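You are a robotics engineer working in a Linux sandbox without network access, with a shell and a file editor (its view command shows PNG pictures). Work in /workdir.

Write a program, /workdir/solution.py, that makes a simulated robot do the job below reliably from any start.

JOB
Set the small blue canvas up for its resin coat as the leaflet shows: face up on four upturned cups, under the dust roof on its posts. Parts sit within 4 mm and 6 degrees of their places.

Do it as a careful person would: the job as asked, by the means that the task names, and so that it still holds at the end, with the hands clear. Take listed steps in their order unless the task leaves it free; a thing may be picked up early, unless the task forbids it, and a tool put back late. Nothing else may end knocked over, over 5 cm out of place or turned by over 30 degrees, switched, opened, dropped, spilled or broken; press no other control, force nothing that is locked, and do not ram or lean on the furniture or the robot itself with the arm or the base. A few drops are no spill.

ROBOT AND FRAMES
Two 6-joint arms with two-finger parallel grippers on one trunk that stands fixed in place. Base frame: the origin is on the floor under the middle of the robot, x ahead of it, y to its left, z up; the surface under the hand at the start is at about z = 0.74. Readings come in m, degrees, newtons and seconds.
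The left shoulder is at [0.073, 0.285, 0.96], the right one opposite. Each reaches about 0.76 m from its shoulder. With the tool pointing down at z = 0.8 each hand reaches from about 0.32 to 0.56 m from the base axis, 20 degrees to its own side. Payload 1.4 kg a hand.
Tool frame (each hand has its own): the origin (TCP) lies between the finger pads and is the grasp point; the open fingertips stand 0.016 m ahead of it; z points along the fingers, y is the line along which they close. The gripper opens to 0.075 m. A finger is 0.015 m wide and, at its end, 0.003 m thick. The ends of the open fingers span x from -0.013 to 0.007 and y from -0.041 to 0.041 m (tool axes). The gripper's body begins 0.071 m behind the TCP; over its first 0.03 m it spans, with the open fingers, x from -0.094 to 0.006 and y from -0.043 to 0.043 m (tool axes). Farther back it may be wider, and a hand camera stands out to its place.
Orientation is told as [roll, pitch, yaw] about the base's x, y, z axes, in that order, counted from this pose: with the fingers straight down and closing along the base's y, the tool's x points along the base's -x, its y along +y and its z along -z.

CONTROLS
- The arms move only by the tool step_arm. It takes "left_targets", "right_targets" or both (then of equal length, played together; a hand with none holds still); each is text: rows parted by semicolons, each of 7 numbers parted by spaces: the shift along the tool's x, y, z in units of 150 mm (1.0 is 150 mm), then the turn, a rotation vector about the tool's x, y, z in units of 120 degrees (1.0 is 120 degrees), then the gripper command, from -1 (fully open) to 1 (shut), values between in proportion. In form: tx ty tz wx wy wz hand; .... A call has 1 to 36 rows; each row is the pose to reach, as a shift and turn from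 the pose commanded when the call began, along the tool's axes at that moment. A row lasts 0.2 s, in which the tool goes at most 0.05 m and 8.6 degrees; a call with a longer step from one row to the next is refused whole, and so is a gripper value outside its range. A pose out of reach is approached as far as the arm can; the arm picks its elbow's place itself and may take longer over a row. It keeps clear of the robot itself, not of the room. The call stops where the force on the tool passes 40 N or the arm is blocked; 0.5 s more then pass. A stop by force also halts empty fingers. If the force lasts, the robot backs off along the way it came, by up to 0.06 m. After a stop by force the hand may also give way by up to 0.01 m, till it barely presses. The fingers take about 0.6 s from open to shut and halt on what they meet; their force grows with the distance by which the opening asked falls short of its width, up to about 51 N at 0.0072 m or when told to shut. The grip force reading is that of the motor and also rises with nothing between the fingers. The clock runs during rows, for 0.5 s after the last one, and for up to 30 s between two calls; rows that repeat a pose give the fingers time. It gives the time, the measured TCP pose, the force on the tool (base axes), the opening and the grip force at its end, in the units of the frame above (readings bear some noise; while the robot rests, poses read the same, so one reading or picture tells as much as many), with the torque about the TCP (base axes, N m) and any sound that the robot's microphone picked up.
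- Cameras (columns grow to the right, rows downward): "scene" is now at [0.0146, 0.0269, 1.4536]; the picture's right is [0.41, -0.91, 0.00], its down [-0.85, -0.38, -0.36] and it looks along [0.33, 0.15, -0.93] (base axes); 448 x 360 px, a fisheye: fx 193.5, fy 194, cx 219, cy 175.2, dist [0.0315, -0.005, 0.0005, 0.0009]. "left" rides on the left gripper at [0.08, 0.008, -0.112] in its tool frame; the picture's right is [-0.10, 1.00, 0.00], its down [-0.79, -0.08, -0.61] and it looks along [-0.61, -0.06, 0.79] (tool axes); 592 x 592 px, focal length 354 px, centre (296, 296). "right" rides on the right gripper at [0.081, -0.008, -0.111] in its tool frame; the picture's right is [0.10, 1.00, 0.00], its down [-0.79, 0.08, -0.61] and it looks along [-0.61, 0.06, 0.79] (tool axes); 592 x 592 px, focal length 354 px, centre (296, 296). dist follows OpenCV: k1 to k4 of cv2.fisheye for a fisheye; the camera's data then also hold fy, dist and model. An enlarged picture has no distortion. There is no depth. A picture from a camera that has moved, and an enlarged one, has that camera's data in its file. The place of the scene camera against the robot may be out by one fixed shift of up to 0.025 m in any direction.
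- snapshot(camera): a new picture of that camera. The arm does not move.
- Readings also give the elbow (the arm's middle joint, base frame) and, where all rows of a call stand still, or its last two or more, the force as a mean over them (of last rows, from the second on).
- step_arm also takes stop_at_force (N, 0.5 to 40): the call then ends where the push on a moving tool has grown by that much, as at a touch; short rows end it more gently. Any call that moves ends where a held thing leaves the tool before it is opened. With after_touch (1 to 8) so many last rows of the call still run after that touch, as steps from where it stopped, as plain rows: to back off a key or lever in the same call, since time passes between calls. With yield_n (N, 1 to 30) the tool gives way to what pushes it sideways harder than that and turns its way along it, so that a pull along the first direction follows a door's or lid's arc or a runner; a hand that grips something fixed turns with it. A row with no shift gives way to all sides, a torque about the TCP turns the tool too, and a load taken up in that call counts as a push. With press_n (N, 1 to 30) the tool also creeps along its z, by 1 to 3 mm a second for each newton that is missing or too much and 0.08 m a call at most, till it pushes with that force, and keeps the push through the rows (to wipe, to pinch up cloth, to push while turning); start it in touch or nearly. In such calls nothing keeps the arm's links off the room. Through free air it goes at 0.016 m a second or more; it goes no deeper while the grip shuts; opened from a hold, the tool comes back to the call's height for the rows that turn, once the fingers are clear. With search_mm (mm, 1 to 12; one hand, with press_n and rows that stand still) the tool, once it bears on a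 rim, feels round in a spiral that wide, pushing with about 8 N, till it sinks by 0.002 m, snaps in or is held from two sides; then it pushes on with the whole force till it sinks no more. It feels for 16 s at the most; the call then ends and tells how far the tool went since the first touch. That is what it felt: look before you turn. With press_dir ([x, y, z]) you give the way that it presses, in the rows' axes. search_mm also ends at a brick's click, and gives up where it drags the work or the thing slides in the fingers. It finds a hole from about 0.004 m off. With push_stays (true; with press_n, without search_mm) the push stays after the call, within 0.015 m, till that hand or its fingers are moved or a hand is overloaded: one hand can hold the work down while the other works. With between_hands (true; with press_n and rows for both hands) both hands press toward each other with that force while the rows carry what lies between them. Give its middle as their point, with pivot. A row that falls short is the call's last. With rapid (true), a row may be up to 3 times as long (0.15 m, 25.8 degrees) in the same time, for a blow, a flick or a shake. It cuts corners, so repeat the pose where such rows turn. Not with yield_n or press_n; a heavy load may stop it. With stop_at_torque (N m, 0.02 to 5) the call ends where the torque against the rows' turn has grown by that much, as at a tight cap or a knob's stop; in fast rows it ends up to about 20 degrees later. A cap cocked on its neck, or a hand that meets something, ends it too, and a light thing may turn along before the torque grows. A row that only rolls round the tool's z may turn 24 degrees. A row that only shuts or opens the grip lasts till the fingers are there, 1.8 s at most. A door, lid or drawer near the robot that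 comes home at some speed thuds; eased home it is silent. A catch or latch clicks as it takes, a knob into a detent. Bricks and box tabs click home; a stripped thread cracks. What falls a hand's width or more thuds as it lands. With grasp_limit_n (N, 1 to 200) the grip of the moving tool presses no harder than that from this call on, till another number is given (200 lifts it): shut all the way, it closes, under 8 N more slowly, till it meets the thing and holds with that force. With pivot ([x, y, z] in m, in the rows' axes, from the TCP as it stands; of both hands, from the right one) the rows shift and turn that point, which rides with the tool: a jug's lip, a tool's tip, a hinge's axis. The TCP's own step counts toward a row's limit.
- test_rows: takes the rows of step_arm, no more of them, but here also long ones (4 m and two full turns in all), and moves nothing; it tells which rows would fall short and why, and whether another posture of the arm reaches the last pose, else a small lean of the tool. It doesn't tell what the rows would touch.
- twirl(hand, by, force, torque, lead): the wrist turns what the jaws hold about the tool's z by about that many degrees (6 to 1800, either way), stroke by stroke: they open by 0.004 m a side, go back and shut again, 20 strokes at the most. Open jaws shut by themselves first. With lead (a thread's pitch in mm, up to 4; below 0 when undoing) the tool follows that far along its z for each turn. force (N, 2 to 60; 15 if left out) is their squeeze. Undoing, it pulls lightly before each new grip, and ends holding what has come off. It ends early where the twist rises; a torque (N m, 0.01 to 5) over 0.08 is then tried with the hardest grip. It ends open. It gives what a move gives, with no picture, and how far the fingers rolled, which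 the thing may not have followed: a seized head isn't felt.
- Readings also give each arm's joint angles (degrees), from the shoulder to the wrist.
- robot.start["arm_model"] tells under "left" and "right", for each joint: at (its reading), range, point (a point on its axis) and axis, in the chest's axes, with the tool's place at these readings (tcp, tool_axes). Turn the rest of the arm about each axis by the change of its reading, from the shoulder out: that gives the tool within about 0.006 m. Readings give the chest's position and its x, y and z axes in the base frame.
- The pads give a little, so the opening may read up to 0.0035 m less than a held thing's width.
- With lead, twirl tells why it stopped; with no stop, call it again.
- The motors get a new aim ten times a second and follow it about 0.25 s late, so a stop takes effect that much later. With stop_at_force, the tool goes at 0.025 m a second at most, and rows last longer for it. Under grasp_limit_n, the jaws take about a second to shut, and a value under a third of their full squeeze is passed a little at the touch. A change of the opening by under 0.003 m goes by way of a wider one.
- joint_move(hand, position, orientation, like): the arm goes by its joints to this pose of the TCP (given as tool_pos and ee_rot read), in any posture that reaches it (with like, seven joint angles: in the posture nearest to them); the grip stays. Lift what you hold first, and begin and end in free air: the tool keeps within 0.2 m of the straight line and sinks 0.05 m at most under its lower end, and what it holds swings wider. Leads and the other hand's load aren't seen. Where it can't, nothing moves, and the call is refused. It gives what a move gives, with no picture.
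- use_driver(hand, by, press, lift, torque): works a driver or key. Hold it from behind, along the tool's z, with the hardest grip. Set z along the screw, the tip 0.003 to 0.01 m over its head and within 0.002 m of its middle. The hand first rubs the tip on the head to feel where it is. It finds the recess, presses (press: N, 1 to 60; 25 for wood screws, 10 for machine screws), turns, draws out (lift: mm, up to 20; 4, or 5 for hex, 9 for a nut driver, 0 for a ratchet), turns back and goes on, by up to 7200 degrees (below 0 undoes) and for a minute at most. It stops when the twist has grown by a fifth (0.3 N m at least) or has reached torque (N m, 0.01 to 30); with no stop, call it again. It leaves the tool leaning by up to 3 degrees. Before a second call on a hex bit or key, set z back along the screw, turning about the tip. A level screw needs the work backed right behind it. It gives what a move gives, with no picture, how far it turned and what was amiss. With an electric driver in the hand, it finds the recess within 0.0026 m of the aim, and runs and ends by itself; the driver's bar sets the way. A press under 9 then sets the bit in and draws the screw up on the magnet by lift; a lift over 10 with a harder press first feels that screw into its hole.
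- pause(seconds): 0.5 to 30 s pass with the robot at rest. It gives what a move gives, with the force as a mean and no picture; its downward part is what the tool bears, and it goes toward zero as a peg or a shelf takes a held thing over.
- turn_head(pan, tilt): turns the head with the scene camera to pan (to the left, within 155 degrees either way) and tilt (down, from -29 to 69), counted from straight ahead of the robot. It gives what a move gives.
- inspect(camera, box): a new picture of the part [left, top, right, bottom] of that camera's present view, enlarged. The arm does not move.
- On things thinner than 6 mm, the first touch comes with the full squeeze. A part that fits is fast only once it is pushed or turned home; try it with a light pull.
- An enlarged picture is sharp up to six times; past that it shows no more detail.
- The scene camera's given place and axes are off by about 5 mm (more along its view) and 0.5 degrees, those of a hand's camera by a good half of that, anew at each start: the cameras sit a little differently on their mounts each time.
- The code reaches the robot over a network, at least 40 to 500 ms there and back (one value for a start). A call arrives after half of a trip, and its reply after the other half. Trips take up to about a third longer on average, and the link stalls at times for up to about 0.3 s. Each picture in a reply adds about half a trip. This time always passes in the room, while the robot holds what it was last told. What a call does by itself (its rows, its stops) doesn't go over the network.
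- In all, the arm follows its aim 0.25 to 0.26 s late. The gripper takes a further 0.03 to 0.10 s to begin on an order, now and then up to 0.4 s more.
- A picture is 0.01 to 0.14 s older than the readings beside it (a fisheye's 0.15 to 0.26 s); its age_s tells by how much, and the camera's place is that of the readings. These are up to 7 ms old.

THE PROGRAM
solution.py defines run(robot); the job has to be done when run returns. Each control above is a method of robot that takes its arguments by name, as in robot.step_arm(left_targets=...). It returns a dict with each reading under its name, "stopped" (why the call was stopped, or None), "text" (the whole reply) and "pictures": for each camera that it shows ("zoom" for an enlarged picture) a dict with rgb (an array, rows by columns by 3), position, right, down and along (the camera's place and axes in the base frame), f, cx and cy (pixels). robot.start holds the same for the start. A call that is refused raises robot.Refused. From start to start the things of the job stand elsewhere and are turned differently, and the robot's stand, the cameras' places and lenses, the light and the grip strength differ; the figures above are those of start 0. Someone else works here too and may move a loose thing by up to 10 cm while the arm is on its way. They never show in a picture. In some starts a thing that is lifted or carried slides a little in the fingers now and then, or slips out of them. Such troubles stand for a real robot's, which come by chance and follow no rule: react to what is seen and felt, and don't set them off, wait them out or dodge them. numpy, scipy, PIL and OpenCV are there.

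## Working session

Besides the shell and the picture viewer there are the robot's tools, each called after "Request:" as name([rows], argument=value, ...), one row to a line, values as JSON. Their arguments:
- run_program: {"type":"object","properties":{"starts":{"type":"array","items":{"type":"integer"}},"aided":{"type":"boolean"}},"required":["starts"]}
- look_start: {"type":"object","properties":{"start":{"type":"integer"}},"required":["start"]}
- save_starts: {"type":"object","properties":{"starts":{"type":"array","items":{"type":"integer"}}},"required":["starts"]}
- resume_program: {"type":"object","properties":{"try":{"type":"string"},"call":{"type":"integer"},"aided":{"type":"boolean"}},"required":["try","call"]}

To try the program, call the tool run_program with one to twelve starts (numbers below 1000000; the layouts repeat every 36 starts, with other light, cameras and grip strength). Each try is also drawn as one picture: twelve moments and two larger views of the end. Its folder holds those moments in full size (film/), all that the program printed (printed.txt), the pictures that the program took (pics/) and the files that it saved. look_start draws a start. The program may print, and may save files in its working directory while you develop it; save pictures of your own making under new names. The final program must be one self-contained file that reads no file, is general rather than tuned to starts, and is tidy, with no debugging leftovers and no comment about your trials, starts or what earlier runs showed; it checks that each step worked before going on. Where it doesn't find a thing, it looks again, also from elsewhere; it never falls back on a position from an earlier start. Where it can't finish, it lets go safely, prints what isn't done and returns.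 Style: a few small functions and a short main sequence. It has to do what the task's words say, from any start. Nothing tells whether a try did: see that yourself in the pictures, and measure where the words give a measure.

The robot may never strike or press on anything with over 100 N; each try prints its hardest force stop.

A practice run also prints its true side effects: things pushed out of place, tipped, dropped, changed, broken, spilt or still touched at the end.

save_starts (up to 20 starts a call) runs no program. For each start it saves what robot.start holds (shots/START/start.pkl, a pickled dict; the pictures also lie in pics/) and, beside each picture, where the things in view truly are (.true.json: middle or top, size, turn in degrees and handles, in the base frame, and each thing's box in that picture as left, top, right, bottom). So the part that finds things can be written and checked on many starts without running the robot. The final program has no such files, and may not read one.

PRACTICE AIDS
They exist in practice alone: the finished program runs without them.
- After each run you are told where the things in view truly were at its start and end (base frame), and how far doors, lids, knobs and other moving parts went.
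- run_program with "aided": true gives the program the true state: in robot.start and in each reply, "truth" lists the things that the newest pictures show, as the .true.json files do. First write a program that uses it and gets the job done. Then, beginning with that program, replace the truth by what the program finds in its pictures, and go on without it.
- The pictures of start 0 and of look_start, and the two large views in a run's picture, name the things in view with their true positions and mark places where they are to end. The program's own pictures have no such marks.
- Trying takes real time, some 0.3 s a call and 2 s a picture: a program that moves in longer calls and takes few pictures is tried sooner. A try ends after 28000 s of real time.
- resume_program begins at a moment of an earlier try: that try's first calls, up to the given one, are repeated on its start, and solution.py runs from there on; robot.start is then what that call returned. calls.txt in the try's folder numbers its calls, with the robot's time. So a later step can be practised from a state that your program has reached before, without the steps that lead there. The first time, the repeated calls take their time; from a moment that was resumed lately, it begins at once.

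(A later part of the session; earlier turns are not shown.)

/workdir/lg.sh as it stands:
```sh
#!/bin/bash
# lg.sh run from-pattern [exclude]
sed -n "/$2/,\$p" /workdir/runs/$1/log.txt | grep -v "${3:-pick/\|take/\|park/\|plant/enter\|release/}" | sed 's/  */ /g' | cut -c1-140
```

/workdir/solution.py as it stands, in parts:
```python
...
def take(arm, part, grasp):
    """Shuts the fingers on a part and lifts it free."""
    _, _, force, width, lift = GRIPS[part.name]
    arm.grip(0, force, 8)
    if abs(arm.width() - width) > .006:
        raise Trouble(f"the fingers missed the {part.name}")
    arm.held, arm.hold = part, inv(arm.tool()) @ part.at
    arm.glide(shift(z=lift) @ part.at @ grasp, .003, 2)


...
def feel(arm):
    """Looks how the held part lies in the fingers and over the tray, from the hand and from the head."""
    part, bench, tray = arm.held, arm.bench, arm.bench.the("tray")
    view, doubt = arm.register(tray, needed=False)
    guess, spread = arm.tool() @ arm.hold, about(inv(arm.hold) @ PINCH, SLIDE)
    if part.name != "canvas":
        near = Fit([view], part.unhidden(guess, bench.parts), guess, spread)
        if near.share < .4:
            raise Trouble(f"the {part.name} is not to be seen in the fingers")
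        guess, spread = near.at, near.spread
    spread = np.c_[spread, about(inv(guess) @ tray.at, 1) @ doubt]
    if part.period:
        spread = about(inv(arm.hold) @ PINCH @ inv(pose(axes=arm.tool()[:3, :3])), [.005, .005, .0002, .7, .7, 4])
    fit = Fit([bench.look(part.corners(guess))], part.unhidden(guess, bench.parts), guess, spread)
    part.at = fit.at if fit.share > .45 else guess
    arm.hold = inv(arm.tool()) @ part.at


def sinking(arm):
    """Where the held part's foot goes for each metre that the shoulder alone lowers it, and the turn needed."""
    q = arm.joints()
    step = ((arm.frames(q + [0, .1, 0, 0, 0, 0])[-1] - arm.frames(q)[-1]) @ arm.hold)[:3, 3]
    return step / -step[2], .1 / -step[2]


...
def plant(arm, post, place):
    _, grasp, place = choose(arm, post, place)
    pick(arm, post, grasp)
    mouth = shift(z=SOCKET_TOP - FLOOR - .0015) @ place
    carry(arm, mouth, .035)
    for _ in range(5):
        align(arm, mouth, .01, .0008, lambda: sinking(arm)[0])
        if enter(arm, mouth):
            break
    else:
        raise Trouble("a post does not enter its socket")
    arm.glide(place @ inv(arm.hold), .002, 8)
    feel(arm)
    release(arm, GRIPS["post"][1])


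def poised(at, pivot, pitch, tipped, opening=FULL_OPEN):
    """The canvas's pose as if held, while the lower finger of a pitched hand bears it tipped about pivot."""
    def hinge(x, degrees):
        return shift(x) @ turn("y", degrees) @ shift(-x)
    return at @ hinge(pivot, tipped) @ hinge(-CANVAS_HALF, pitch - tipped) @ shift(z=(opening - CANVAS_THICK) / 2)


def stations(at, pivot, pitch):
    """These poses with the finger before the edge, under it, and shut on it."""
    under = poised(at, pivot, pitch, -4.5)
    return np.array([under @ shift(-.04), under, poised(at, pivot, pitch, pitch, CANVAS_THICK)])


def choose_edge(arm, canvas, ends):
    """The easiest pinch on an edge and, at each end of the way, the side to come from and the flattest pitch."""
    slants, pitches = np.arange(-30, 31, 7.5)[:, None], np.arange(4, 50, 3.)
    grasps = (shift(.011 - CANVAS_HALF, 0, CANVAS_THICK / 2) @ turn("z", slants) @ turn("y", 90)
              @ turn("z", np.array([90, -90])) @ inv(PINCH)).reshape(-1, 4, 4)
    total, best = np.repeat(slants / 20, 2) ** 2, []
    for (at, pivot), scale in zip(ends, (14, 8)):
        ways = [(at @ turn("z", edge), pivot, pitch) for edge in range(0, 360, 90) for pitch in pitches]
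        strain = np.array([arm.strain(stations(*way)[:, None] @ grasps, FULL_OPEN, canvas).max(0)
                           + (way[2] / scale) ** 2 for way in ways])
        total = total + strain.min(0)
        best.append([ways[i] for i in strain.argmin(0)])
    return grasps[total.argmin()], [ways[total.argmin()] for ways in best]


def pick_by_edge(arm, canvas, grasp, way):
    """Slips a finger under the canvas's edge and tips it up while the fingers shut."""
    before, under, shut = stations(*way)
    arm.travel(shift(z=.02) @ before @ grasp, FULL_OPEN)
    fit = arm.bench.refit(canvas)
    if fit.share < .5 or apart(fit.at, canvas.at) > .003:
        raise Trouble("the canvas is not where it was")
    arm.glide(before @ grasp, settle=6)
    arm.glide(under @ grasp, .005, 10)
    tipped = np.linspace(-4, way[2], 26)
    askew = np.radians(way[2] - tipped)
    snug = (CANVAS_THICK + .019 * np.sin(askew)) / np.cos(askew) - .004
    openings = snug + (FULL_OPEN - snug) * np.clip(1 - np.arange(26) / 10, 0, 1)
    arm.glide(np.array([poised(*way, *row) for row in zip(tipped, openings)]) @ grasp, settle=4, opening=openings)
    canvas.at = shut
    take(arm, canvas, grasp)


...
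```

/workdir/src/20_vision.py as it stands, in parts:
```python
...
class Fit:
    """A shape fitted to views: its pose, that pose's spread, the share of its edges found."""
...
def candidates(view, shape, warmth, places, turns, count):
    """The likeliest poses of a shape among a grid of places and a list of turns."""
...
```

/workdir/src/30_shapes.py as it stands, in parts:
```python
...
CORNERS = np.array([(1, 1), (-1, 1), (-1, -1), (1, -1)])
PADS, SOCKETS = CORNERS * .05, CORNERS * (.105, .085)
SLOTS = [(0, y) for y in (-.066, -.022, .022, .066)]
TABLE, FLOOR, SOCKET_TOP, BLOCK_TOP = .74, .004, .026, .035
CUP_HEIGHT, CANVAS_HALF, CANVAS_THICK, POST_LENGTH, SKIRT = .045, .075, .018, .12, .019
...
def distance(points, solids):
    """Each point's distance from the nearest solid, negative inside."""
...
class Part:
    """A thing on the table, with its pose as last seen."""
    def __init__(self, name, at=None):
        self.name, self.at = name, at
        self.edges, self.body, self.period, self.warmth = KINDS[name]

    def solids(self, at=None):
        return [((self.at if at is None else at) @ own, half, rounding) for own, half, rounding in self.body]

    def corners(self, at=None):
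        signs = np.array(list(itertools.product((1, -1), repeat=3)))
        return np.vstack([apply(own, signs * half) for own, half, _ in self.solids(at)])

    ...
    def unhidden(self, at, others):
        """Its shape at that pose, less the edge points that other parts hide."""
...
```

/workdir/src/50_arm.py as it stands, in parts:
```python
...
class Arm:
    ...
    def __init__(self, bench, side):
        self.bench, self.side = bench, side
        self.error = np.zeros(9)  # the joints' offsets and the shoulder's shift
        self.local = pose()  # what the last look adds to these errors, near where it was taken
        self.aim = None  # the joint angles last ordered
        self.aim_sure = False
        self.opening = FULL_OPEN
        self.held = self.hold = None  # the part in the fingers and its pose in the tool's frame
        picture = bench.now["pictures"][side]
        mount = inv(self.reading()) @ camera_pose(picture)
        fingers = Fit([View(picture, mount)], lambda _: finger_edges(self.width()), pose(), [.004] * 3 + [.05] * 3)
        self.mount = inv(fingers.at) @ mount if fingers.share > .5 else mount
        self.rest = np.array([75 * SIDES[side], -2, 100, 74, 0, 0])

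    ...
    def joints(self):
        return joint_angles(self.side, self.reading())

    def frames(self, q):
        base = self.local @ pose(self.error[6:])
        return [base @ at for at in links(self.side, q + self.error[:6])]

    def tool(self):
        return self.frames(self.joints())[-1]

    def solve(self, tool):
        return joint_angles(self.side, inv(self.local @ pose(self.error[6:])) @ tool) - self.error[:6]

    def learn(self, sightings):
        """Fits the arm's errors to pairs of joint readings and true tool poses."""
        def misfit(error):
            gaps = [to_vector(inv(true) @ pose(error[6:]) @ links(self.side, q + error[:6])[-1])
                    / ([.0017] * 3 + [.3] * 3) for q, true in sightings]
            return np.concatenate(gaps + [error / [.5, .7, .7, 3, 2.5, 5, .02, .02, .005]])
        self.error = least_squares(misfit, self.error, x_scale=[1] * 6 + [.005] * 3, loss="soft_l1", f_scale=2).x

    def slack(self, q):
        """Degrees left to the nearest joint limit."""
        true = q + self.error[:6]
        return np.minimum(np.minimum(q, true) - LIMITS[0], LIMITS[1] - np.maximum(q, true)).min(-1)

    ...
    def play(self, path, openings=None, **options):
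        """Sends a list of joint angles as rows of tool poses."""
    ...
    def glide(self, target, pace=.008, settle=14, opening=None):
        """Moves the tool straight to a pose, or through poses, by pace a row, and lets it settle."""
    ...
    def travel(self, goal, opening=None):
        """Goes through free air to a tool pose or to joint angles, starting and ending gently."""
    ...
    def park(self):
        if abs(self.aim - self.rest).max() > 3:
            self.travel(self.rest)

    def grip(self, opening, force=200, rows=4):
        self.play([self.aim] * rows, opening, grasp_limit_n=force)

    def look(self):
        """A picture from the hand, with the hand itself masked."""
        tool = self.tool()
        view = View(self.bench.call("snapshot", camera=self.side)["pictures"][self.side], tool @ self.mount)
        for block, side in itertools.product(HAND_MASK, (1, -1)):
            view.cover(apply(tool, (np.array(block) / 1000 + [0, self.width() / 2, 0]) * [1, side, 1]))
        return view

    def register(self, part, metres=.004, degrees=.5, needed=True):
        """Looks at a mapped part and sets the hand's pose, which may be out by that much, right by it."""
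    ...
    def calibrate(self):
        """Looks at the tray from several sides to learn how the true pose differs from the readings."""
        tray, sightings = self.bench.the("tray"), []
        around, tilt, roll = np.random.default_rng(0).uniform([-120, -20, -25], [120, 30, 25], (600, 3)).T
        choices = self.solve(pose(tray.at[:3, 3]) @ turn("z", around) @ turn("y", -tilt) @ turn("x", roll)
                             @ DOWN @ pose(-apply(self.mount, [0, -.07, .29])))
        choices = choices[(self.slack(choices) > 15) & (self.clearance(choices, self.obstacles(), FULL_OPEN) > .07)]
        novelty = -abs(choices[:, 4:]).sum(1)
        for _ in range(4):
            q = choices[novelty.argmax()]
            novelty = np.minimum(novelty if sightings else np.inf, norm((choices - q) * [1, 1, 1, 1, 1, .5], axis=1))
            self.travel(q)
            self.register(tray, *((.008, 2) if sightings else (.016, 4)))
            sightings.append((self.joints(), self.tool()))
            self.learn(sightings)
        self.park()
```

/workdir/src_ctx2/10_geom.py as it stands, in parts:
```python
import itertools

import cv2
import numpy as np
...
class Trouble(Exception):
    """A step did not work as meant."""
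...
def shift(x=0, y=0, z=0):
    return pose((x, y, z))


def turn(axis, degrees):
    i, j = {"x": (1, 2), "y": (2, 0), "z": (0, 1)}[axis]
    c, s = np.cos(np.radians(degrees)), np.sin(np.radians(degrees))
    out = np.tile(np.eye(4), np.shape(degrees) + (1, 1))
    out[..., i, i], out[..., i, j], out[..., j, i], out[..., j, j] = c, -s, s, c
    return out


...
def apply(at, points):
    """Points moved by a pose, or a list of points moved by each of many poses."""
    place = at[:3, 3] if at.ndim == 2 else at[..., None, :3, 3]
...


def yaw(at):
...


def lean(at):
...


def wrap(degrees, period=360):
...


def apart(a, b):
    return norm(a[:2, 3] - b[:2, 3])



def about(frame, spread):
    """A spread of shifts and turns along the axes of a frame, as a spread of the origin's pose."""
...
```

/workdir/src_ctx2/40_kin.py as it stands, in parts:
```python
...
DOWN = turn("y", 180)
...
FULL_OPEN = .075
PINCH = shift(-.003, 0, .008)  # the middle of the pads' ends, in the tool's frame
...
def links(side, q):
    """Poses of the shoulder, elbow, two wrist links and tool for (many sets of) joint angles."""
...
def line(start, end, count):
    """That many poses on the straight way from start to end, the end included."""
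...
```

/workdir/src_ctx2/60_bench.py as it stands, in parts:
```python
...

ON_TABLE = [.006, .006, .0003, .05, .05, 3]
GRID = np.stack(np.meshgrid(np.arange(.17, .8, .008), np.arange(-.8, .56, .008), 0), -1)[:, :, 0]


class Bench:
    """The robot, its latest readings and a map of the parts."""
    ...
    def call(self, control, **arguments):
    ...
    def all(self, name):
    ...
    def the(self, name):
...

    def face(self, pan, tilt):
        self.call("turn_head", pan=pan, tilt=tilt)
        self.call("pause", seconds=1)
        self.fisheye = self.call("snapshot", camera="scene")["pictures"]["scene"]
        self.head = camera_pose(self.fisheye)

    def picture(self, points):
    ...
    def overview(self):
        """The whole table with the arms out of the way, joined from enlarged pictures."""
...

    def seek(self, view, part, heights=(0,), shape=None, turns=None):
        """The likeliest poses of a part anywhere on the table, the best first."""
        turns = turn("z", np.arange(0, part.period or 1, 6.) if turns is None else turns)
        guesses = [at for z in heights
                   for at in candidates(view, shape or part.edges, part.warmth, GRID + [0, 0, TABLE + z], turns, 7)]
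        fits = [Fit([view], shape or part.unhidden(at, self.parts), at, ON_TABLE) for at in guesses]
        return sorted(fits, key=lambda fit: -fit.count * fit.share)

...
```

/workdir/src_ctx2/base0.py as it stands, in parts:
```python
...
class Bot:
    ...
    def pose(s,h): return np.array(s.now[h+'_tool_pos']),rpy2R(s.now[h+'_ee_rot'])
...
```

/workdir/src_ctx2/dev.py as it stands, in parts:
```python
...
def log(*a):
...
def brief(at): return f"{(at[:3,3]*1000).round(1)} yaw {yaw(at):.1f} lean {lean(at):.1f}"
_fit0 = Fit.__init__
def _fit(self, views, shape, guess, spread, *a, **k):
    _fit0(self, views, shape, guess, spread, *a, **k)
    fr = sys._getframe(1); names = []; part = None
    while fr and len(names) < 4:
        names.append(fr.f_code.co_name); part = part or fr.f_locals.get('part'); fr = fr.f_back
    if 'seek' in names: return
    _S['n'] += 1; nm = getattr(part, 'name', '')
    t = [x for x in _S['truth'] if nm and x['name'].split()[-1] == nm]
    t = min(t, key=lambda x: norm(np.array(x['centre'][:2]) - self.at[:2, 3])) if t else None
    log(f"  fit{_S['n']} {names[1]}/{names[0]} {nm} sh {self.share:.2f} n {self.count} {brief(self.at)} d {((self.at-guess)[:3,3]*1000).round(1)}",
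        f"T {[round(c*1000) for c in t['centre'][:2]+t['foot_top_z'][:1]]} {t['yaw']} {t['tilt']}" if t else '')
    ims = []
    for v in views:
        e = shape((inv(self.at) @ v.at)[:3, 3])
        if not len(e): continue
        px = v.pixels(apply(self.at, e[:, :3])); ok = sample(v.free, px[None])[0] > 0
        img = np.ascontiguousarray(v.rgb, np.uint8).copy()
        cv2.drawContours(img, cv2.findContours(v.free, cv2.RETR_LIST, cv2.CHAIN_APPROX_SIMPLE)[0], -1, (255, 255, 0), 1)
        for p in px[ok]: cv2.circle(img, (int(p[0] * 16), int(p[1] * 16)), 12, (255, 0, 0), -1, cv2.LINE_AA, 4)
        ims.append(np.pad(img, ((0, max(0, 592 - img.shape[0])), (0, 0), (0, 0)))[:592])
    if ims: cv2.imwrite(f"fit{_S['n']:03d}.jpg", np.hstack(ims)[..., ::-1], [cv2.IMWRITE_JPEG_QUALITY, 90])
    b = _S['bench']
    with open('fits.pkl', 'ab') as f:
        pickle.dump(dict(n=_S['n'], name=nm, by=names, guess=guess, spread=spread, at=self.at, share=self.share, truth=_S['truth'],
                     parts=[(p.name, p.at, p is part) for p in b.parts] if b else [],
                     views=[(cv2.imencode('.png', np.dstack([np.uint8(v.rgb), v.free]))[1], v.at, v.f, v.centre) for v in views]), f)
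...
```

Request:
run_program(starts=[0], aided=true)

```text
start 0: the program crashed; ended at 91 s after 43 calls; force stops 0; side effects: none; picture: runs/021_start0/film.png
truly, at the start (base frame, m): drip tray middle [0.41, 0.006, 0.753], turned -89.0 degrees; riser cup middle [0.324, -0.191, 0.762], turned 137.0 degrees; riser cup middle [0.315, -0.303, 0.762], turned -92.0 degrees; riser cup middle [0.263, -0.378, 0.762], turned -162.0 degrees; riser cup middle [0.342, -0.423, 0.762], turned -107.0 degrees; small blue canvas middle [0.471, -0.265, 0.784], turned -90.0 degrees; roof post middle [0.41, -0.383, 0.804], turned -90.0 degrees; roof post middle [0.454, -0.383, 0.804], turned -90.0 degrees; roof post middle [0.498, -0.383, 0.804], turned -90.0 degrees; roof post middle [0.542, -0.383, 0.804], turned -90.0 degrees; dust roof middle [0.394, 0.288, 0.766], turned 80.0 degrees; yellow t-shirt middle [0.443, -0.631, 0.766], its own corners (two of the hem, then the upper outer ends) [[0.461, -0.639, 0.741], [0.427, -0.581, 0.741], [0.405, -0.544, 0.745], [0.509, -0.704, 0.741]], the middle of its top edge [0.442, -0.516, 0.741], 24% lying open; post holder middle [0.476, -0.383, 0.753], turned -90.0 degrees; canvas block middle [0.471, -0.265, 0.757], turned -90.0 degrees; coating leaflet middle [0.657, 0.048, 0.873], turned -85.0 degrees
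truly, at the end (base frame, m): drip tray middle [0.41, 0.006, 0.753], turned -89.0 degrees; riser cup middle [0.277, -0.162, 0.762], turned 136.0 degrees; riser cup middle [0.315, -0.303, 0.762], turned -92.0 degrees; riser cup middle [0.263, -0.378, 0.762], turned -162.0 degrees; riser cup middle [0.342, -0.423, 0.762], turned -107.0 degrees; small blue canvas middle [0.471, -0.265, 0.784], turned -90.0 degrees; roof post middle [0.41, -0.383, 0.804], turned -90.0 degrees; roof post middle [0.454, -0.383, 0.804], turned -90.0 degrees; roof post middle [0.498, -0.383, 0.804], turned -90.0 degrees; roof post middle [0.542, -0.383, 0.804], turned -90.0 degrees; dust roof middle [0.394, 0.288, 0.766], turned 80.0 degrees; canvas block middle [0.471, -0.265, 0.757], turned -90.0 degrees; post holder middle [0.476, -0.383, 0.753], turned -90.0 degrees; red tape gun middle [0.445, 0.539, 0.769], turned 10.0 degrees; brown carton back bottom flap middle [0.322, 0.815, 0.751], turned to 0.0 degrees (shut 90.0, open 0.0); coating leaflet middle [0.657, 0.048, 0.873], turned -85.0 degrees
truly, parts that move: brown carton back bottom flap turns from 90 (shut) to 0 (open) degrees: 0 at the start, 0 to 0 on the way, 0 at the end; brown carton right bottom flap turns from 90 (shut) to 0 (open) degrees: -0 at the start, -0 to -0 on the way, -0 at the end; brown carton right wall turns from 90 (shut) to 0 (open) degrees: 2 at the start, 2 to 2 on the way, 2 at the end
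Traceback (most recent call last):
  File "solution.py", line 1004, in run
    fn(arm,part,place)
    ~~^^^^^^^^^^^^^^^^
  File "solution.py", line 886, in set_down
    pick(arm, part, grasp)
    ~~~~^^^^^^^^^^^^^^^^^^
  File "solution.py", line 826, in pick
    arm.register(part, .007)
    ~~~~~~~~~~~~^^^^^^^^^^^^
  File "solution.py", line 655, in register
    raise Trouble(f"the {part.name} is not where it was")
<run_path>.Trouble: the cup is not where it was
```

```bash
cd /workdir && ./lg.sh 021_start0 '== canvas' | head -110
```

```text
(no output)
```

```bash
cd /workdir && python3 - <<'EOF'
p='src/60_bench.py'; s=open(p).read()
s=s[:s.index("\n\n    def seek")]+'''
    def fit(self, view, part, guess, spread=ON_TABLE, shape=None):
        """Fits a part near a guess; the spread is about its middle, along the table's axes."""
        middle = pose(part.corners(pose()).mean(0), guess[:3, :3].T)
        return Fit([view], shape or part.unhidden(guess, self.parts), guess, about(middle, spread))

    def refit(self, part, guess=None, spread=ON_TABLE):
        """Fits a part near where it is expected, in an enlarged picture."""
        guess = part.at if guess is None else guess
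        return self.fit(self.look(part.corners(guess)), part, guess, spread)

    def seek(self, view, part, stance=pose(), shape=None, turns=None):
        """The likeliest poses of a part anywhere on the table where no other of its kind is, the best first."""
        turns = turn("z", np.arange(0, part.period or 1, 6.) if turns is None else turns)
        guesses = candidates(view, shape or part.edges, part.warmth, GRID, turns @ stance, 10)
        fits = [self.fit(view, part, at, shape=shape) for at in guesses]
        taken = [s for other in self.all(part.name) if other is not part for s in other.solids()]
        return sorted((fit for fit in fits if distance(part.corners(fit.at).mean(0), taken) > .008),
                      key=lambda fit: -fit.count * fit.share)

    def add(self, name, at):
        part = Part(name, at)
        fit = self.refit(part)
        if fit.share < .5:
            raise Trouble(f"a {name} is not to be seen")
        part.at = fit.at
        self.parts.append(part)
        return part

    def survey(self):
        """Maps all parts, after setting the head camera's pose right by the tray, which lies level."""
        self.parts = []
        view, tray = self.overview(), Part("tray")
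        seen = self.refit(tray, self.seek(view, tray)[0].at, [.015, .015, .015, .5, .5, 2]).at
        level = shift(*seen[:2, 3], TABLE) @ turn("z", yaw(seen))
        self.head = view.at = level @ inv(seen) @ self.head
        self.add("tray", level)
        canvas = self.add("canvas", self.seek(view, Part("canvas"), shift(z=BLOCK_TOP))[0].at)
        self.add("roof", self.seek(view, Part("roof"))[0].at)
        holder = Part("holder", self.seek(view, Part("holder"), shape=full_holder_edges)[0].at)
        self.parts += [holder, Part("block", canvas.at @ shift(z=-BLOCK_TOP))]
        for slot in sorted(apply(holder.at, np.c_[SLOTS, [FLOOR] * 4]), key=norm):
            self.add("post", pose(slot))
        for fit in self.seek(view, Part("cup"))[:4]:
            self.add("cup", fit.at)
        leaflets = self.seek(view, Part("leaflet"), turns=np.arange(-114, -62, 4))
        self.parts.append(Part("leaflet", leaflets[0].at))

    def find(self, view, part):
        """The pose of a part that has been moved or has fallen."""
        guesses = [(fit.at, ON_TABLE) for fit in self.seek(view, part, STANDING.get(part.name, pose()))[:2]]
        for stance in FALLEN.get(part.name, []):
            guesses += [(fit.at, ASKEW) for fit in self.seek(view, part, stance, turns=np.arange(0, 360, 8))[:2]]
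        best = max((self.refit(part, *guess) for guess in guesses), key=lambda fit: fit.share - 5 / (fit.count + 1))
        if best.share < .6:
            raise Trouble(f"a {part.name} is not to be found")
        return best.at

    def update(self):
        """Looks at every part again, first where it was; what sits in the tray goes with the tray."""
        view = self.overview()
        for part in self.parts:
            if (part.place is None and part.name != "tray") or any(arm.held is part for arm in self.arms.values()):
                continue
            fit = self.fit(view, part, part.at, NEARBY)
            if fit.hidden or (fit.share > .5 and apart(fit.at, part.at) < .002 and not part.touched):
                continue
            fit = self.refit(part)
            at = fit.at if fit.share > .5 else self.find(view, part)
            for rider in [other for other in self.parts if part.name == "tray" and self.seated(other)]:
                rider.at = at @ inv(part.at) @ rider.at
            part.at, part.touched = at, False

    def goal(self, part):
        return self.the("tray").at @ part.place

    def seated(self, part, tolerance=.0035):
        if part.place is None:
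            return False
        off = inv(self.goal(part)) @ part.at
        return norm(off[:3, 3]) < tolerance and lean(off) < 5 and abs(wrap(yaw(off), part.period or 1)) < 4
'''
s=s.replace('''ON_TABLE = [.006, .006, .0003, .05, .05, 3]
GRID = np.stack(np.meshgrid(np.arange(.17, .8, .008), np.arange(-.8, .56, .008), 0), -1)[:, :, 0]
''','''NEARBY, ON_TABLE, ASKEW = [.002, .002, 0, 0, 0, 1], [.006, .006, 0, 0, 0, 3], [.006, .006, .002, 4, 4, 4]
GRID = np.stack(np.meshgrid(np.arange(.17, .8, .008), np.arange(-.8, .56, .008), TABLE), -1)[:, :, 0]
STANDING = {"canvas": shift(z=BLOCK_TOP), "post": shift(z=FLOOR)}
FALLEN = {"cup": [shift(-.02, 0, .0255) @ turn("y", 98)], "post": [shift(-.06, 0, .008) @ turn("y", 90)]}
''')
open(p,'w').write(s)
p='src/30_shapes.py'; s=open(p).read()
s=s.replace("        self.name, self.at = name, at\n","        self.name, self.at = name, at\n        self.place = None  # where it belongs, in the tray's frame\n        self.touched = False\n")
open(p,'w').write(s)
p='src/50_arm.py'; s=open(p).read()
s=s.replace("        self.aim = None  # the joint angles last ordered\n        self.aim_sure = False\n","        self.aim = self.joints()  # the joint angles last ordered\n        self.aim_sure = self.calibrated = False\n")
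s=s.replace("""            self.learn(sightings)
        self.park()
""","""            self.learn(sightings)
        self.park()
        if apart(self.bench.refit(tray).at, tray.at) > .002:
            raise Trouble("the tray has been moved")
        self.calibrated = True
""")
s=s.replace('''        tray, sightings = self.bench.the("tray"), []''','''        tray, sightings, self.error = self.bench.the("tray"), [], np.zeros(9)''')
open(p,'w').write(s)
EOF
cat > src/70_handle.py <<'EOF'


# ---------------------------------------------------------------- picking up

# name: heights of the pinch, opening on the way, grip force, width when held, lift that frees it
GRIPS = {"cup": ([.033], .07, 10, .044, .025), "post": ([.07, .084, .098], .036, 60, .012, .045),
         "roof": ([.042], .06, 60, .028, .03), "canvas": ([], FULL_OPEN, 20, CANVAS_THICK, .03)}


def choose(arm, part):
    """The easiest pinch from above: its strain, the tool's pose on the part, and the turn to give its place."""
    heights, opening, _, _, lift = GRIPS[part.name]
    tilts, sides = np.arange(-10, 66, 5)[:, None], np.arange(-180, 180, 6)
    unlike, options = wrap(sides[:, None] - sides, part.period or 6) != 0, []
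    for height in heights:
        grasps = shift(z=height) @ turn("z", sides) @ turn("y", -tilts) @ DOWN @ inv(PINCH)
        here, there = (arm.strain(np.array([at, shift(z=lift) @ at])[:, None, None] @ grasps, opening, part).max(0)
                       for at in (part.at, arm.bench.goal(part)))
        strain = here[:, :, None] + there[:, None] + 1e3 * unlike + (tilts[..., None] / 30) ** 2 + 20 * height
        t, i, j = np.unravel_index(strain.argmin(), strain.shape)
        options.append((strain.min(), grasps[t, i], turn("z", sides[j] - sides[i])))
    return min(options, key=lambda option: option[0])


def take(arm, part, grasp):
    """Shuts the fingers on a part and lifts it free."""
    _, _, force, width, lift = GRIPS[part.name]
    part.touched = arm.bench.the("tray").touched = True
    arm.grip(0, force, 8)
    if abs(arm.width() - width) > .006:
        raise Trouble(f"the fingers missed the {part.name}")
    arm.held, arm.hold = part, inv(arm.tool()) @ part.at
    arm.glide(shift(z=lift) @ part.at @ grasp, .003, 2)


def pick_from_above(arm, part):
    _, grasp, turned = choose(arm, part)
    part.place = part.place @ turned
    arm.travel(part.at @ grasp @ shift(z=-.07), GRIPS[part.name][1])
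    arm.register(part, .007)
    arm.glide(part.at @ grasp @ shift(z=-.03), settle=8)
    arm.register(part, .002)
    arm.glide(part.at @ grasp)
    take(arm, part, grasp)


def poised(at, pivot, pitch, tipped, opening=FULL_OPEN):
    """The canvas's pose as if held, while the lower finger of a pitched hand bears it tipped about pivot."""
    def hinge(x, degrees):
        return shift(x) @ turn("y", degrees) @ shift(-x)
    return at @ hinge(pivot, tipped) @ hinge(-CANVAS_HALF, pitch - tipped) @ shift(z=(opening - CANVAS_THICK) / 2)


def stations(at, pivot, pitch):
    """These poses with the finger before the edge, under it, and shut on it."""
    under = poised(at, pivot, pitch, -4.5)
    return np.array([under @ shift(-.04), under, poised(at, pivot, pitch, pitch, CANVAS_THICK)])


def choose_edge(arm, canvas):
    """The easiest pinch on an edge and, at each end of the way, the side to come from and the flattest pitch."""
    slants, pitches = np.arange(-30, 31, 7.5)[:, None], np.arange(4, 50, 3.)
    grasps = (shift(.011 - CANVAS_HALF, 0, CANVAS_THICK / 2) @ turn("z", slants) @ turn("y", 90)
              @ turn("z", np.array([90, -90])) @ inv(PINCH)).reshape(-1, 4, 4)
    total, best = np.repeat(slants / 20, 2) ** 2, []
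    for at, scale in [(canvas.at, 14), (arm.bench.goal(canvas), 8)]:
        pivot = .05 if at[2, 3] < TABLE + .04 else .069  # the far edge of the block or of the cups
        ways = [(at @ turn("z", edge), pivot, pitch) for edge in range(0, 360, 90) for pitch in pitches]
        strain = np.array([arm.strain(stations(*way)[:, None] @ grasps, FULL_OPEN, canvas).max(0)
                           + (way[2] / scale) ** 2 for way in ways])
        total = total + strain.min(0)
        best.append([ways[i] for i in strain.argmin(0)])
    return grasps[total.argmin()], [ways[total.argmin()] for ways in best]


def pick_by_edge(arm, canvas):
    """Slips a finger under the canvas and tips it up while the fingers shut; returns how to lay it down."""
    grasp, (way, (goal, *laying)) = choose_edge(arm, canvas)
    canvas.place = inv(arm.bench.the("tray").at) @ goal
    before, under, shut = stations(*way)
    arm.travel(shift(z=.02) @ before @ grasp, FULL_OPEN)
    fit = arm.bench.refit(canvas)
    if fit.share < .5 or apart(fit.at, canvas.at) > .003:
        raise Trouble("the canvas is not where it was")
    arm.glide(before @ grasp, settle=6)
    arm.glide(under @ grasp, .005, 10)
    tipped = np.linspace(-4, way[2], 26)
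    askew = np.radians(way[2] - tipped)
    snug = (CANVAS_THICK + .019 * np.sin(askew)) / np.cos(askew) - .004
    openings = snug + (FULL_OPEN - snug) * np.clip(1 - np.arange(26) / 10, 0, 1)
    arm.glide(np.array([poised(*way, *row) for row in zip(tipped, openings)]) @ grasp, settle=4, opening=openings)
    canvas.at = arm.tool() @ inv(grasp)
    take(arm, canvas, grasp)
    return laying


# ---------------------------------------------------------------- putting in place

SLIDE = [.003, .001, .003, 1.5, 5, 1.5]  # how a held part may lie off, in the tool's axes


def feel(arm):
    """Looks how the held part lies in the fingers and over the tray, from the hand and from the head."""
    part, bench, tray = arm.held, arm.bench, arm.bench.the("tray")
    view, doubt = arm.register(tray, needed=False)
    guess = arm.tool() @ arm.hold
    if part.name != "canvas":
        near = Fit([view], part.unhidden(guess, bench.parts), guess, about(inv(arm.hold) @ PINCH, SLIDE))
        if near.share < .4:
            raise Trouble(f"the {part.name} is not to be seen in the fingers")
        part.at = guess = near.at
    view = bench.look(np.vstack([part.corners(guess), apply(bench.goal(part), np.c_[CORNERS * .03, [0] * 4])]))
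    seen = bench.fit(view, tray, tray.at, NEARBY)
    if seen.share > .45:
        view.at = tray.at @ inv(seen.at) @ view.at
    elif not seen.hidden:
        raise Trouble("the tray is not where it was")
    if part.period:
        fit = bench.fit(view, part, guess, [.005, .005, 0, .7, .7, 4])
    else:
        fit = Fit([view], part.unhidden(guess, bench.parts), guess,
                  np.c_[near.spread, about(inv(guess) @ tray.at, 1) @ doubt])
    part.at = fit.at if fit.share > .45 else guess
    arm.hold = inv(arm.tool()) @ part.at


def align(arm, target, above, tolerance, way=lambda: np.array([0, 0, -1])):
    """Brings the held part by sight to where that way down leads to the target; returns the lead this took."""
    arm.travel(shift(z=above + .025) @ target @ inv(arm.hold))
    feel(arm)
    lead = np.zeros(3)
    for attempt in range(10):
        arm.glide(shift(*lead - way() * above) @ target @ inv(arm.hold), settle=18)
        feel(arm)
        offset = (arm.held.at - target)[:3, 3]
        miss = offset + way() * offset[2]
        log('   miss', miss * 1000, 'h', round(offset[2] * 1000, 1), 'lead', lead * 1000)
        if norm(miss) < tolerance * (1 + attempt / 10) and abs(offset[2] - above) < .005:
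            break
        lead -= .3 * miss + .6 * way() * (above - offset[2])
    return shift(*lead[:2], lead[2] + above - offset[2])


def release(arm, opening):
    arm.held = None
    arm.grip(opening)
    arm.glide(arm.frames(arm.aim)[-1] @ shift(z=-.05), .006, 2)


def set_down(arm, part, _):
    goal = arm.bench.goal(part)
    lead = align(arm, goal, .012 + SKIRT * (part.name == "roof"), .002)
    arm.glide(lead @ goal @ inv(arm.hold), .002, 8)
    log('sunk to', brief(part.at))
    release(arm, GRIPS[part.name][1])


def sinking(arm):
    """Where the held part's foot goes for each metre that the shoulder alone lowers it, and the turn needed."""
    q = arm.joints()
    step = ((arm.frames(q + [0, .1, 0, 0, 0, 0])[-1] - arm.frames(q)[-1]) @ arm.hold)[:3, 3]
    return step / -step[2], .1 / -step[2]


def plant(arm, post, _):
    """Lowers a post into its socket, at first by the shoulder alone while friction holds the other joints."""
    goal = arm.bench.goal(post)
    mouth = shift(z=SOCKET_TOP - FLOOR - .0015) @ goal
    align(arm, mouth, .01, .0008, lambda: sinking(arm)[0])
    for _ in range(12):
        arm.play([arm.aim + [0, .002 * sinking(arm)[1], 0, 0, 0, 0]])
        log('   foot', (post.at - mouth)[:3, 3] * 1000)
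        if post.at[2, 3] < mouth[2, 3] - .003:
            break
    else:
        raise Trouble("a post does not enter its socket")
    arm.glide(goal @ inv(arm.hold), .002, 8)
    feel(arm)
    release(arm, GRIPS["post"][1])


def lay(arm, canvas, laying):
    """Rests the canvas's far side on the cups and lets the near side down on the lower finger."""
    goal = arm.bench.goal(canvas)
    before, under, shut = stations(goal, *laying)
    lead = align(arm, shut, .012, .002)
    for attempt in range(4):
        arm.glide(lead @ shut @ inv(arm.hold), .002, 10)
        arm.bench.refit(canvas)
        arm.held = None
        arm.grip(np.linspace(CANVAS_THICK, FULL_OPEN, 14), rows=14)
        arm.glide(lead @ under @ inv(arm.hold), .003, 6)
        canvas.at = arm.bench.refit(canvas, goal).at
        if apart(canvas.at, goal) < .002 or attempt == 3:
            break
        arm.glide(lead @ shut @ inv(arm.hold), .003, 10)
        arm.grip(np.linspace(FULL_OPEN, CANVAS_THICK - .005, 14), rows=14)
        lead = goal @ inv(canvas.at) @ lead
        arm.glide(shift(z=.006) @ lead @ shut @ inv(arm.hold), .002, 4)
    arm.glide(lead @ before @ inv(arm.hold), .004, 2)
EOF
cat > src/80_job.py <<'EOF'


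# ---------------------------------------------------------------- the job

# The leaflet's steps: the kind of part, its places in the tray, their height, how to pick and to put it.
STEPS = [("cup", PADS, FLOOR, pick_from_above, set_down),
         ("canvas", [(0, 0)], FLOOR + CUP_HEIGHT, pick_by_edge, lay),
         ("post", SOCKETS, FLOOR, pick_from_above, plant),
         ("roof", [(0, 0)], FLOOR + POST_LENGTH - SKIRT, pick_from_above, set_down)]


def plan(bench):
    """Gives each part its place, the farthest first, and lists the moves in their order."""
    def remoteness(at):
        return apart(at, links("right", np.zeros(6))[0])
    moves = []
    for name, spots, height, pick, put in STEPS:
        parts = sorted(bench.all(name), key=lambda part: remoteness(part.at), reverse=name == "cup")
        places = sorted((shift(*spot, height) for spot in spots), key=lambda at: -remoteness(bench.the("tray").at @ at))
        for part, place in zip(parts, places):
            part.place = place
            moves.append((part, pick, put))
    return moves


def back_off(arm):
    """Gets a hand clear after a trouble, with what it still holds."""
    if abs(arm.aim - arm.rest).max() > 3:
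        arm.bench.call("pause", seconds=1.5)
        if arm.held and arm.width() > .005:
            arm.glide(shift(z=.035) @ arm.tool(), .004, 2)
        else:
            release(arm, max(arm.opening, min(arm.width() + .03, FULL_OPEN)))


def move(bench, part, pick, put):
    arm = bench.arms["right"]
    if pick is pick_from_above:
        arm = min(bench.arms.values(), key=lambda arm: choose(arm, part)[0])
    if not arm.calibrated:
        arm.calibrate()
    how = pick(arm, part)
    for _ in range(6):
        try:
            put(arm, part, how)
            part.at = bench.goal(part)
            return
        except Trouble:
            back_off(arm)
            if not arm.held:
                raise
            bench.update()


def run(robot):
    bench = Bench(robot)
    for arm in bench.arms.values():
        arm.travel(arm.rest)
    bench.face(-10, 58)
    bench.survey()
    moves = plan(bench)
    for _ in range(14):
        todo = [entry for entry in moves if not bench.seated(entry[0])]
        if not todo:
            break
        try:
            move(bench, *todo[0])
        except Trouble:
            for arm in bench.arms.values():
                back_off(arm)
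        bench.update()
EOF
cat >> src/dev.py <<'EOF'
_move0 = move
def move(bench, part, *a):
    log('==', part.name, brief(part.at), '->', brief(bench.goal(part)))
    return _move0(bench, part, *a)
_survey0 = Bench.survey
def _survey(self):
    pickle.dump(_S['truth'], open('truth0.pkl', 'wb')); _survey0(self)
Bench.survey = _survey
EOF
python3 - <<'EOF'
p='/workdir/src/dev.py'; s=open(p).read()
s=s.replace("""        names.append(fr.f_code.co_name); part""","""        names += [fr.f_code.co_name] * (fr.f_code.co_name not in ('fit', '<genexpr>')); part""")
s=s.replace("    if 'seek' in names: return\n","    if 'seek' in names: return\n    if names[0] == 'update' and (self.hidden or (self.share > .5 and apart(self.at, guess) < .002)): return\n")
s=s.replace("""t['centre'][:2]+t['foot_top_z'][:1]]} {t['yaw']} {t['tilt']}" if t else '')""","""t['centre']]} {t['yaw']} {t['tilt']} E {_err(part, self.at, t)}" if t else '')""")
s=s.replace("_fit0 = Fit.__init__","""def _err(part, at, t):
    b = _S['bench']; tr = [x for x in _S['truth'] if x['name'] == 'drip tray']
    if tr: _S['tray'] = tr[0]
    if not b.all('tray') or 'tray' not in _S or not t['size']: return ''
    return 1000 * (apply(at, [0, 0, t['size'][2] / 2]) - apply(b.the('tray').at, [0, 0, .013]) - t['centre'] + _S['tray']['centre'])
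_fit0 = Fit.__init__""")
open(p,'w').write(s)
EOF
./build.sh src/dev.py
```

```text
(no output)
```

Request:
run_program(starts=[0], aided=true)

```text
start 0: the program crashed; ended at 306 s after 153 calls; force stops 0; side effects: none; picture: runs/022_start0/film.png
truly, at the start (base frame, m): drip tray middle [0.41, 0.006, 0.753], turned -89.0 degrees; riser cup middle [0.324, -0.191, 0.762], turned 137.0 degrees; riser cup middle [0.315, -0.303, 0.762], turned -92.0 degrees; riser cup middle [0.263, -0.378, 0.762], turned -162.0 degrees; riser cup middle [0.342, -0.423, 0.762], turned -107.0 degrees; small blue canvas middle [0.471, -0.265, 0.784], turned -90.0 degrees; roof post middle [0.41, -0.383, 0.804], turned -90.0 degrees; roof post middle [0.454, -0.383, 0.804], turned -90.0 degrees; roof post middle [0.498, -0.383, 0.804], turned -90.0 degrees; roof post middle [0.542, -0.383, 0.804], turned -90.0 degrees; dust roof middle [0.394, 0.288, 0.766], turned 80.0 degrees; yellow t-shirt middle [0.443, -0.631, 0.766], its own corners (two of the hem, then the upper outer ends) [[0.461, -0.639, 0.741], [0.427, -0.581, 0.741], [0.405, -0.544, 0.745], [0.509, -0.704, 0.741]], the middle of its top edge [0.442, -0.516, 0.741], 24% lying open; post holder middle [0.476, -0.383, 0.753], turned -90.0 degrees; canvas block middle [0.471, -0.265, 0.757], turned -90.0 degrees; coating leaflet middle [0.657, 0.048, 0.873], turned -85.0 degrees
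truly, at the end (base frame, m): drip tray middle [0.409, 0.006, 0.753], turned -89.0 degrees; riser cup middle [0.46, -0.044, 0.766], turned 144.0 degrees; small blue canvas middle [0.492, -0.265, 0.784], turned -90.0 degrees; roof post middle [0.41, -0.383, 0.804], turned -90.0 degrees; roof post middle [0.454, -0.383, 0.804], turned -90.0 degrees; roof post middle [0.498, -0.383, 0.804], turned -90.0 degrees; roof post middle [0.542, -0.383, 0.804], turned -90.0 degrees; dust roof middle [0.394, 0.288, 0.766], turned 80.0 degrees; canvas block middle [0.471, -0.265, 0.757], turned -90.0 degrees; post holder middle [0.476, -0.383, 0.753], turned -90.0 degrees; coating leaflet middle [0.657, 0.048, 0.873], turned -85.0 degrees; red tape gun middle [0.445, 0.539, 0.769], turned 10.0 degrees; brown carton back bottom flap middle [0.322, 0.815, 0.751], turned to 0.0 degrees (shut 90.0, open 0.0)
truly, parts that move: brown carton back bottom flap turns from 90 (shut) to 0 (open) degrees: 0 at the start, 0 to 0 on the way, 0 at the end; brown carton right bottom flap turns from 90 (shut) to 0 (open) degrees: -0 at the start, -0 to -0 on the way, -0 at the end; brown carton right wall turns from 90 (shut) to 0 (open) degrees: 2 at the start, 2 to 2 on the way, 2 at the end
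Traceback (most recent call last):
  File "solution.py", line 1103, in run
    move(bench, *todo[0])
    ~~~~^^^^^^^^^^^^^^^^^
  File "solution.py", line 1181, in move
    return _move0(bench, part, *a)
  File "solution.py", line 1078, in move
    how = pick(arm, part)
  File "solution.py", line 920, in pick_by_edge
    raise Trouble("the canvas is not where it was")
<run_path>.Trouble: the canvas is not where it was

During handling of the above exception, another exception occurred:

Traceback (most recent call last):
  File "solution.py", line 1106, in run
    back_off(arm)
    ~~~~~~~~^^^^^
  File "solution.py", line 1069, in back_off
    release(arm, max(arm.opening, min(arm.width() + .03, FULL_OPEN)))
    ~~~~~~~^^^^^^^^^^^^^^^^^^^^^^^^^^^^^^^^^^^^^^^^^^^^^^^^^^^^^^^^^^
  File "solution.py", line 983, in release
    arm.glide(arm.frames(arm.aim)[-1] @ shift(z=-.05), .006, 2)
    ~~~~~~~~~^^^^^^^^^^^^^^^^^^^^^^^^^^^^^^^^^^^^^^^^^^^^^^^^^^
  File "solution.py", line 578, in glide
    raise Trouble(f"the {self.side} arm cannot reach there")
<run_path>.Trouble: the right arm cannot reach there
```

```bash
cd /workdir && grep '==\|TROUBLE\|SOUND' runs/022_start0/log.txt | cut -c1-150; ./lg.sh 022_start0 '== canvas' | head -45
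```

```text
[23 13s] == cup [ 325.5 -419.8  740. ] yaw -0.0 lean 0.0 -> [443.5  60.7 744. ] yaw 91.1 lean 0.0
[62 116s] == cup [ 308.6 -187.4  740. ] yaw -0.0 lean 0.0 -> [445.3 -39.2 744. ] yaw 91.1 lean 0.0
[85 162s] == cup [ 298.7 -299.7  740. ] yaw -0.0 lean 0.0 -> [343.3  58.8 744. ] yaw 91.1 lean 0.0
[108 209s] == cup [ 246.3 -374.4  740. ] yaw -0.0 lean 0.0 -> [345.3 -41.2 744. ] yaw 91.1 lean 0.0
[131 254s] == canvas [ 455.  -261.6  775. ] yaw -0.2 lean 0.0 -> [394.3   9.8 789. ] yaw 91.1 lean 0.0
[137 278s] TROUBLE the fingers missed the canvas
[149 288s] == canvas [ 476.9 -261.6  775. ] yaw -0.0 lean 0.0 -> [394.3   9.8 789. ] yaw 91.1 lean 0.0
[151 302s] TROUBLE the canvas is not where it was
[153 306s] TROUBLE the right arm cannot reach there
[131 254s] == canvas [ 455. -261.6 775. ] yaw -0.2 lean 0.0 -> [394.3 9.8 789. ] yaw 91.1 lean 0.0
[132 261s] pick_by_edge/travel r n16 [ 384.4 -255.8 840.2] lag [2. 0.5 3.1] q [ 10 -3 160 -23 -22 -104] w 75.1 g 0.1 F [-0.4, -1.3, 2.5]
[133 261s] fit79 pick_by_edge/refit canvas sh 0.94 n 99 [ 454.8 -261.7 775. ] yaw -0.1 lean 0.0 d [-0.2 -0.2 0. ] T [471, -265, 784] -90.0 0
[134 264s] pick_by_edge/glide r n9 [ 381.7 -256.9 816. ] lag [-0.7 -0.6 -1.1] q [ 10 5 162 -32 -22 -105] w 75.1 g 0.1 F [0.9, 0.4, 0.2]
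[135 268s] pick_by_edge/glide r n19 [ 407.4 -256.7 786.1] lag [-2.8 -0.3 -2.2] q [ 9 19 157 -42 -21 -104] w 75.1 g 0.1 F [0.6, -0.6, 1.9]
[136 275s] pick_by_edge/glide r n30 [ 426.1 -257. 864.9] lag [ 0. -0.5 -2. ] q [ 8 0 148 -14 -20 -103] w 14.3 g 0.1 F [1.8, -0.6, -0.7]
[137 278s] TROUBLE the fingers missed the canvas
[146 288s] fit80 update/refit tray sh 0.83 n 344 [394.3 9.8 740. ] yaw 91.1 lean 0.0 d [ 0. -0. 0.] T [409, 6, 753] -89.0 0 E [ 0. -0. 0.]
[146 288s] fit81 run/update canvas sh 0.37 n 89 [ 472.7 -266.6 807.4] yaw 1.3 lean 46.3 d [ 4.1 -4.5 0. ] T [492, -265, 784] -90.0 0 E [ 1.9
[147 288s] fit82 update/refit canvas sh 0.26 n 63 [ 475.3 -261.4 807.4] yaw 1.1 lean 46.3 d [6.7 0.7 0. ] T [492, -265, 784] -90.0 0 E [ 4.5
[148 288s] fit83 find/refit canvas sh 0.93 n 224 [ 476.7 -261.7 775. ] yaw -0.1 lean 0.0 d [0.2 0.4 0. ] T [492, -265, 784] -90.0 0 E [-0.6 
[149 288s] fit84 find/refit canvas sh 0.94 n 226 [ 476.9 -261.6 775. ] yaw -0.0 lean 0.0 d [ 0.3 -18.5 0. ] T [492, -265, 784] -90.0 0 E [-0
[149 288s] == canvas [ 476.9 -261.6 775. ] yaw -0.0 lean 0.0 -> [394.3 9.8 789. ] yaw 91.1 lean 0.0
[150 302s] pick_by_edge/travel r n21 [ 466.4 -175.3 838.3] lag [-4.7 -1.8 3.5] q [ 35 63 61 72 -62 -40] w 74.6 g 0.1 F [-8.2, -7.4, 0.9]
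[151 302s] fit85 pick_by_edge/refit canvas sh 0.00 n 0 [ 476.9 -261.6 775. ] yaw -0.0 lean 0.0 d [0. 0. 0.] T [492, -265, 784] -90.0 0 E [-0
[151 302s] TROUBLE the canvas is not where it was
[153 306s] TROUBLE the right arm cannot reach there
```

```bash
cd /workdir && python3 - <<'EOF'
p='src/10_geom.py'; s=open(p).read()
s=s.replace("import itertools\n","import itertools\nfrom contextlib import suppress\n"); open(p,'w').write(s)
p='src/70_handle.py'; s=open(p).read()
old=s[s.index("def choose_edge"):s.index("# ---------------------------------------------------------------- putting")]
new='''def edge_ways(arm, at, grasps, easy_pitch):
    """For each pinch on the canvas lying there: its strain and its best way (side, pivot, pitch)."""
    pivot = .05 if at[2, 3] < TABLE + .04 else .069  # the far edge of the block or of the cups
    ways = [(at @ turn("z", side), pivot, pitch) for side in range(0, 360, 90) for pitch in range(4, 50, 3)]
    strain = np.array([arm.strain(stations(*way)[:, None] @ grasps, FULL_OPEN, arm.bench.the("canvas")).max(0)
                       + (way[2] / easy_pitch) ** 2 for way in ways])
    return strain.min(0), [ways[i] for i in strain.argmin(0)]


def pick_by_edge(arm, canvas):
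    """Slips a finger under the canvas, pinches its edge and tips it up till it lies flat between the pads."""
    slants = np.arange(-30, 31, 7.5)[:, None]
    grasps = (shift(.012 - CANVAS_HALF, 0, CANVAS_THICK / 2) @ turn("z", slants) @ turn("y", 90)
              @ turn("z", np.array([90, -90])) @ inv(PINCH)).reshape(-1, 4, 4)
    here, ways = edge_ways(arm, canvas.at, grasps, 12)
    best = np.argmin(here + edge_ways(arm, arm.bench.goal(canvas), grasps, 8)[0] + np.repeat(slants / 20, 2) ** 2)
    grasp, way = grasps[best], ways[best]
    before, under, shut = stations(*way)
    log('   way', yaw(way[0]), way[1:], 'slant', np.repeat(slants, 2)[best])
    arm.travel(shift(z=.02) @ before @ grasp, FULL_OPEN)
    fit = arm.bench.refit(canvas)
    if not fit.hidden and (fit.share < .5 or apart(fit.at, canvas.at) > .003):
        raise Trouble("the canvas is not where it was")
    arm.glide(before @ grasp, settle=10)
    lead = shift(*(before @ grasp - arm.tool())[:3, 3])
    arm.glide(lead @ under @ grasp, .005, 10)
    canvas.touched = True
    snug = (CANVAS_THICK + .02 * np.sin(np.radians(way[2] - 7))) / np.cos(np.radians(way[2] - 7))
    arm.glide(lead @ line(under, poised(*way, 7, snug), 10) @ grasp, settle=2, opening=np.linspace(FULL_OPEN, snug, 10))
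    arm.grip(0, 15)
    for at in line(poised(*way, 7, snug), shut, 3):
        with suppress(Trouble):  # the pads roll on the edge, which the robot may take for a loss
            arm.glide(lead @ at @ grasp, .003, 2)
    canvas.at = arm.tool() @ inv(grasp)
    take(arm, canvas)


'''
s=s.replace(old,new)
s=s.replace("def take(arm, part, grasp)","def take(arm, part)").replace("take(arm, part, grasp)","take(arm, part)").replace("arm.glide(shift(z=lift) @ part.at @ grasp, .003, 2)","arm.glide(shift(z=lift) @ arm.frames(arm.aim)[-1], .003, 2)")
s=s.replace("def set_down(arm, part, _)","def set_down(arm, part)").replace("def plant(arm, post, _)","def plant(arm, post)").replace("def lay(arm, canvas, laying)","def lay(arm, canvas)")
s=s.replace("""    goal = arm.bench.goal(canvas)
    before, under, shut = stations(goal, *laying)
""","""    goal, *laying = edge_ways(arm, arm.bench.goal(canvas), inv(arm.hold)[None], 8)[1][0]
    before, under, shut = stations(goal, *laying)
""")
s=s.replace("""    arm.glide(arm.frames(arm.aim)[-1] @ shift(z=-.05), .006, 2)
""","""    withdraw(arm, -.05 * arm.tool()[:3, 2])
""")
s=s.replace("def release(arm","""def withdraw(arm, way):
    \"\"\"Shifts the tool that way, as far as the arm reaches.\"\"\"
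    start = arm.frames(arm.aim)[-1]
    poses = line(start, shift(*way) @ start, 10)
    poses = poses[np.minimum.accumulate(arm.slack(arm.solve(poses))) > -3]
    if len(poses):
        arm.glide(poses, settle=2)


def release(arm""")
open(p,'w').write(s)
p='src/80_job.py'; s=open(p).read()
s=s.replace("arm.glide(shift(z=.035) @ arm.tool(), .004, 2)","withdraw(arm, (0, 0, .035))")
old=s[s.index("def move"):s.index("def run")]
new='''def move(bench, part, pick, put):
    arm = bench.holder(part)
    if not arm:
        arms = bench.arms.values()
        arm = bench.arms["right"] if pick is pick_by_edge else min(arms, key=lambda arm: choose(arm, part)[0])
        if not arm.calibrated:
            arm.calibrate()
        pick(arm, part)
    put(arm, part)
    part.at = bench.goal(part)
    bench.the("tray").touched = True


'''
s=s.replace(old,new).replace("range(14)","range(18)")
open(p,'w').write(s)
p='src/60_bench.py'; s=open(p).read()
s=s.replace("or any(arm.held is part for arm in self.arms.values()):","or self.holder(part):")
s=s.replace("    def face(self","""    def holder(self, part):
        return next((arm for arm in self.arms.values() if arm.held is part), None)

    def face(self""")
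open(p,'w').write(s)
EOF
sed -i 's/cut -c1-140/cut -c1-170/' lg.sh; ./build.sh src/dev.py
```

```text
(no output)
```

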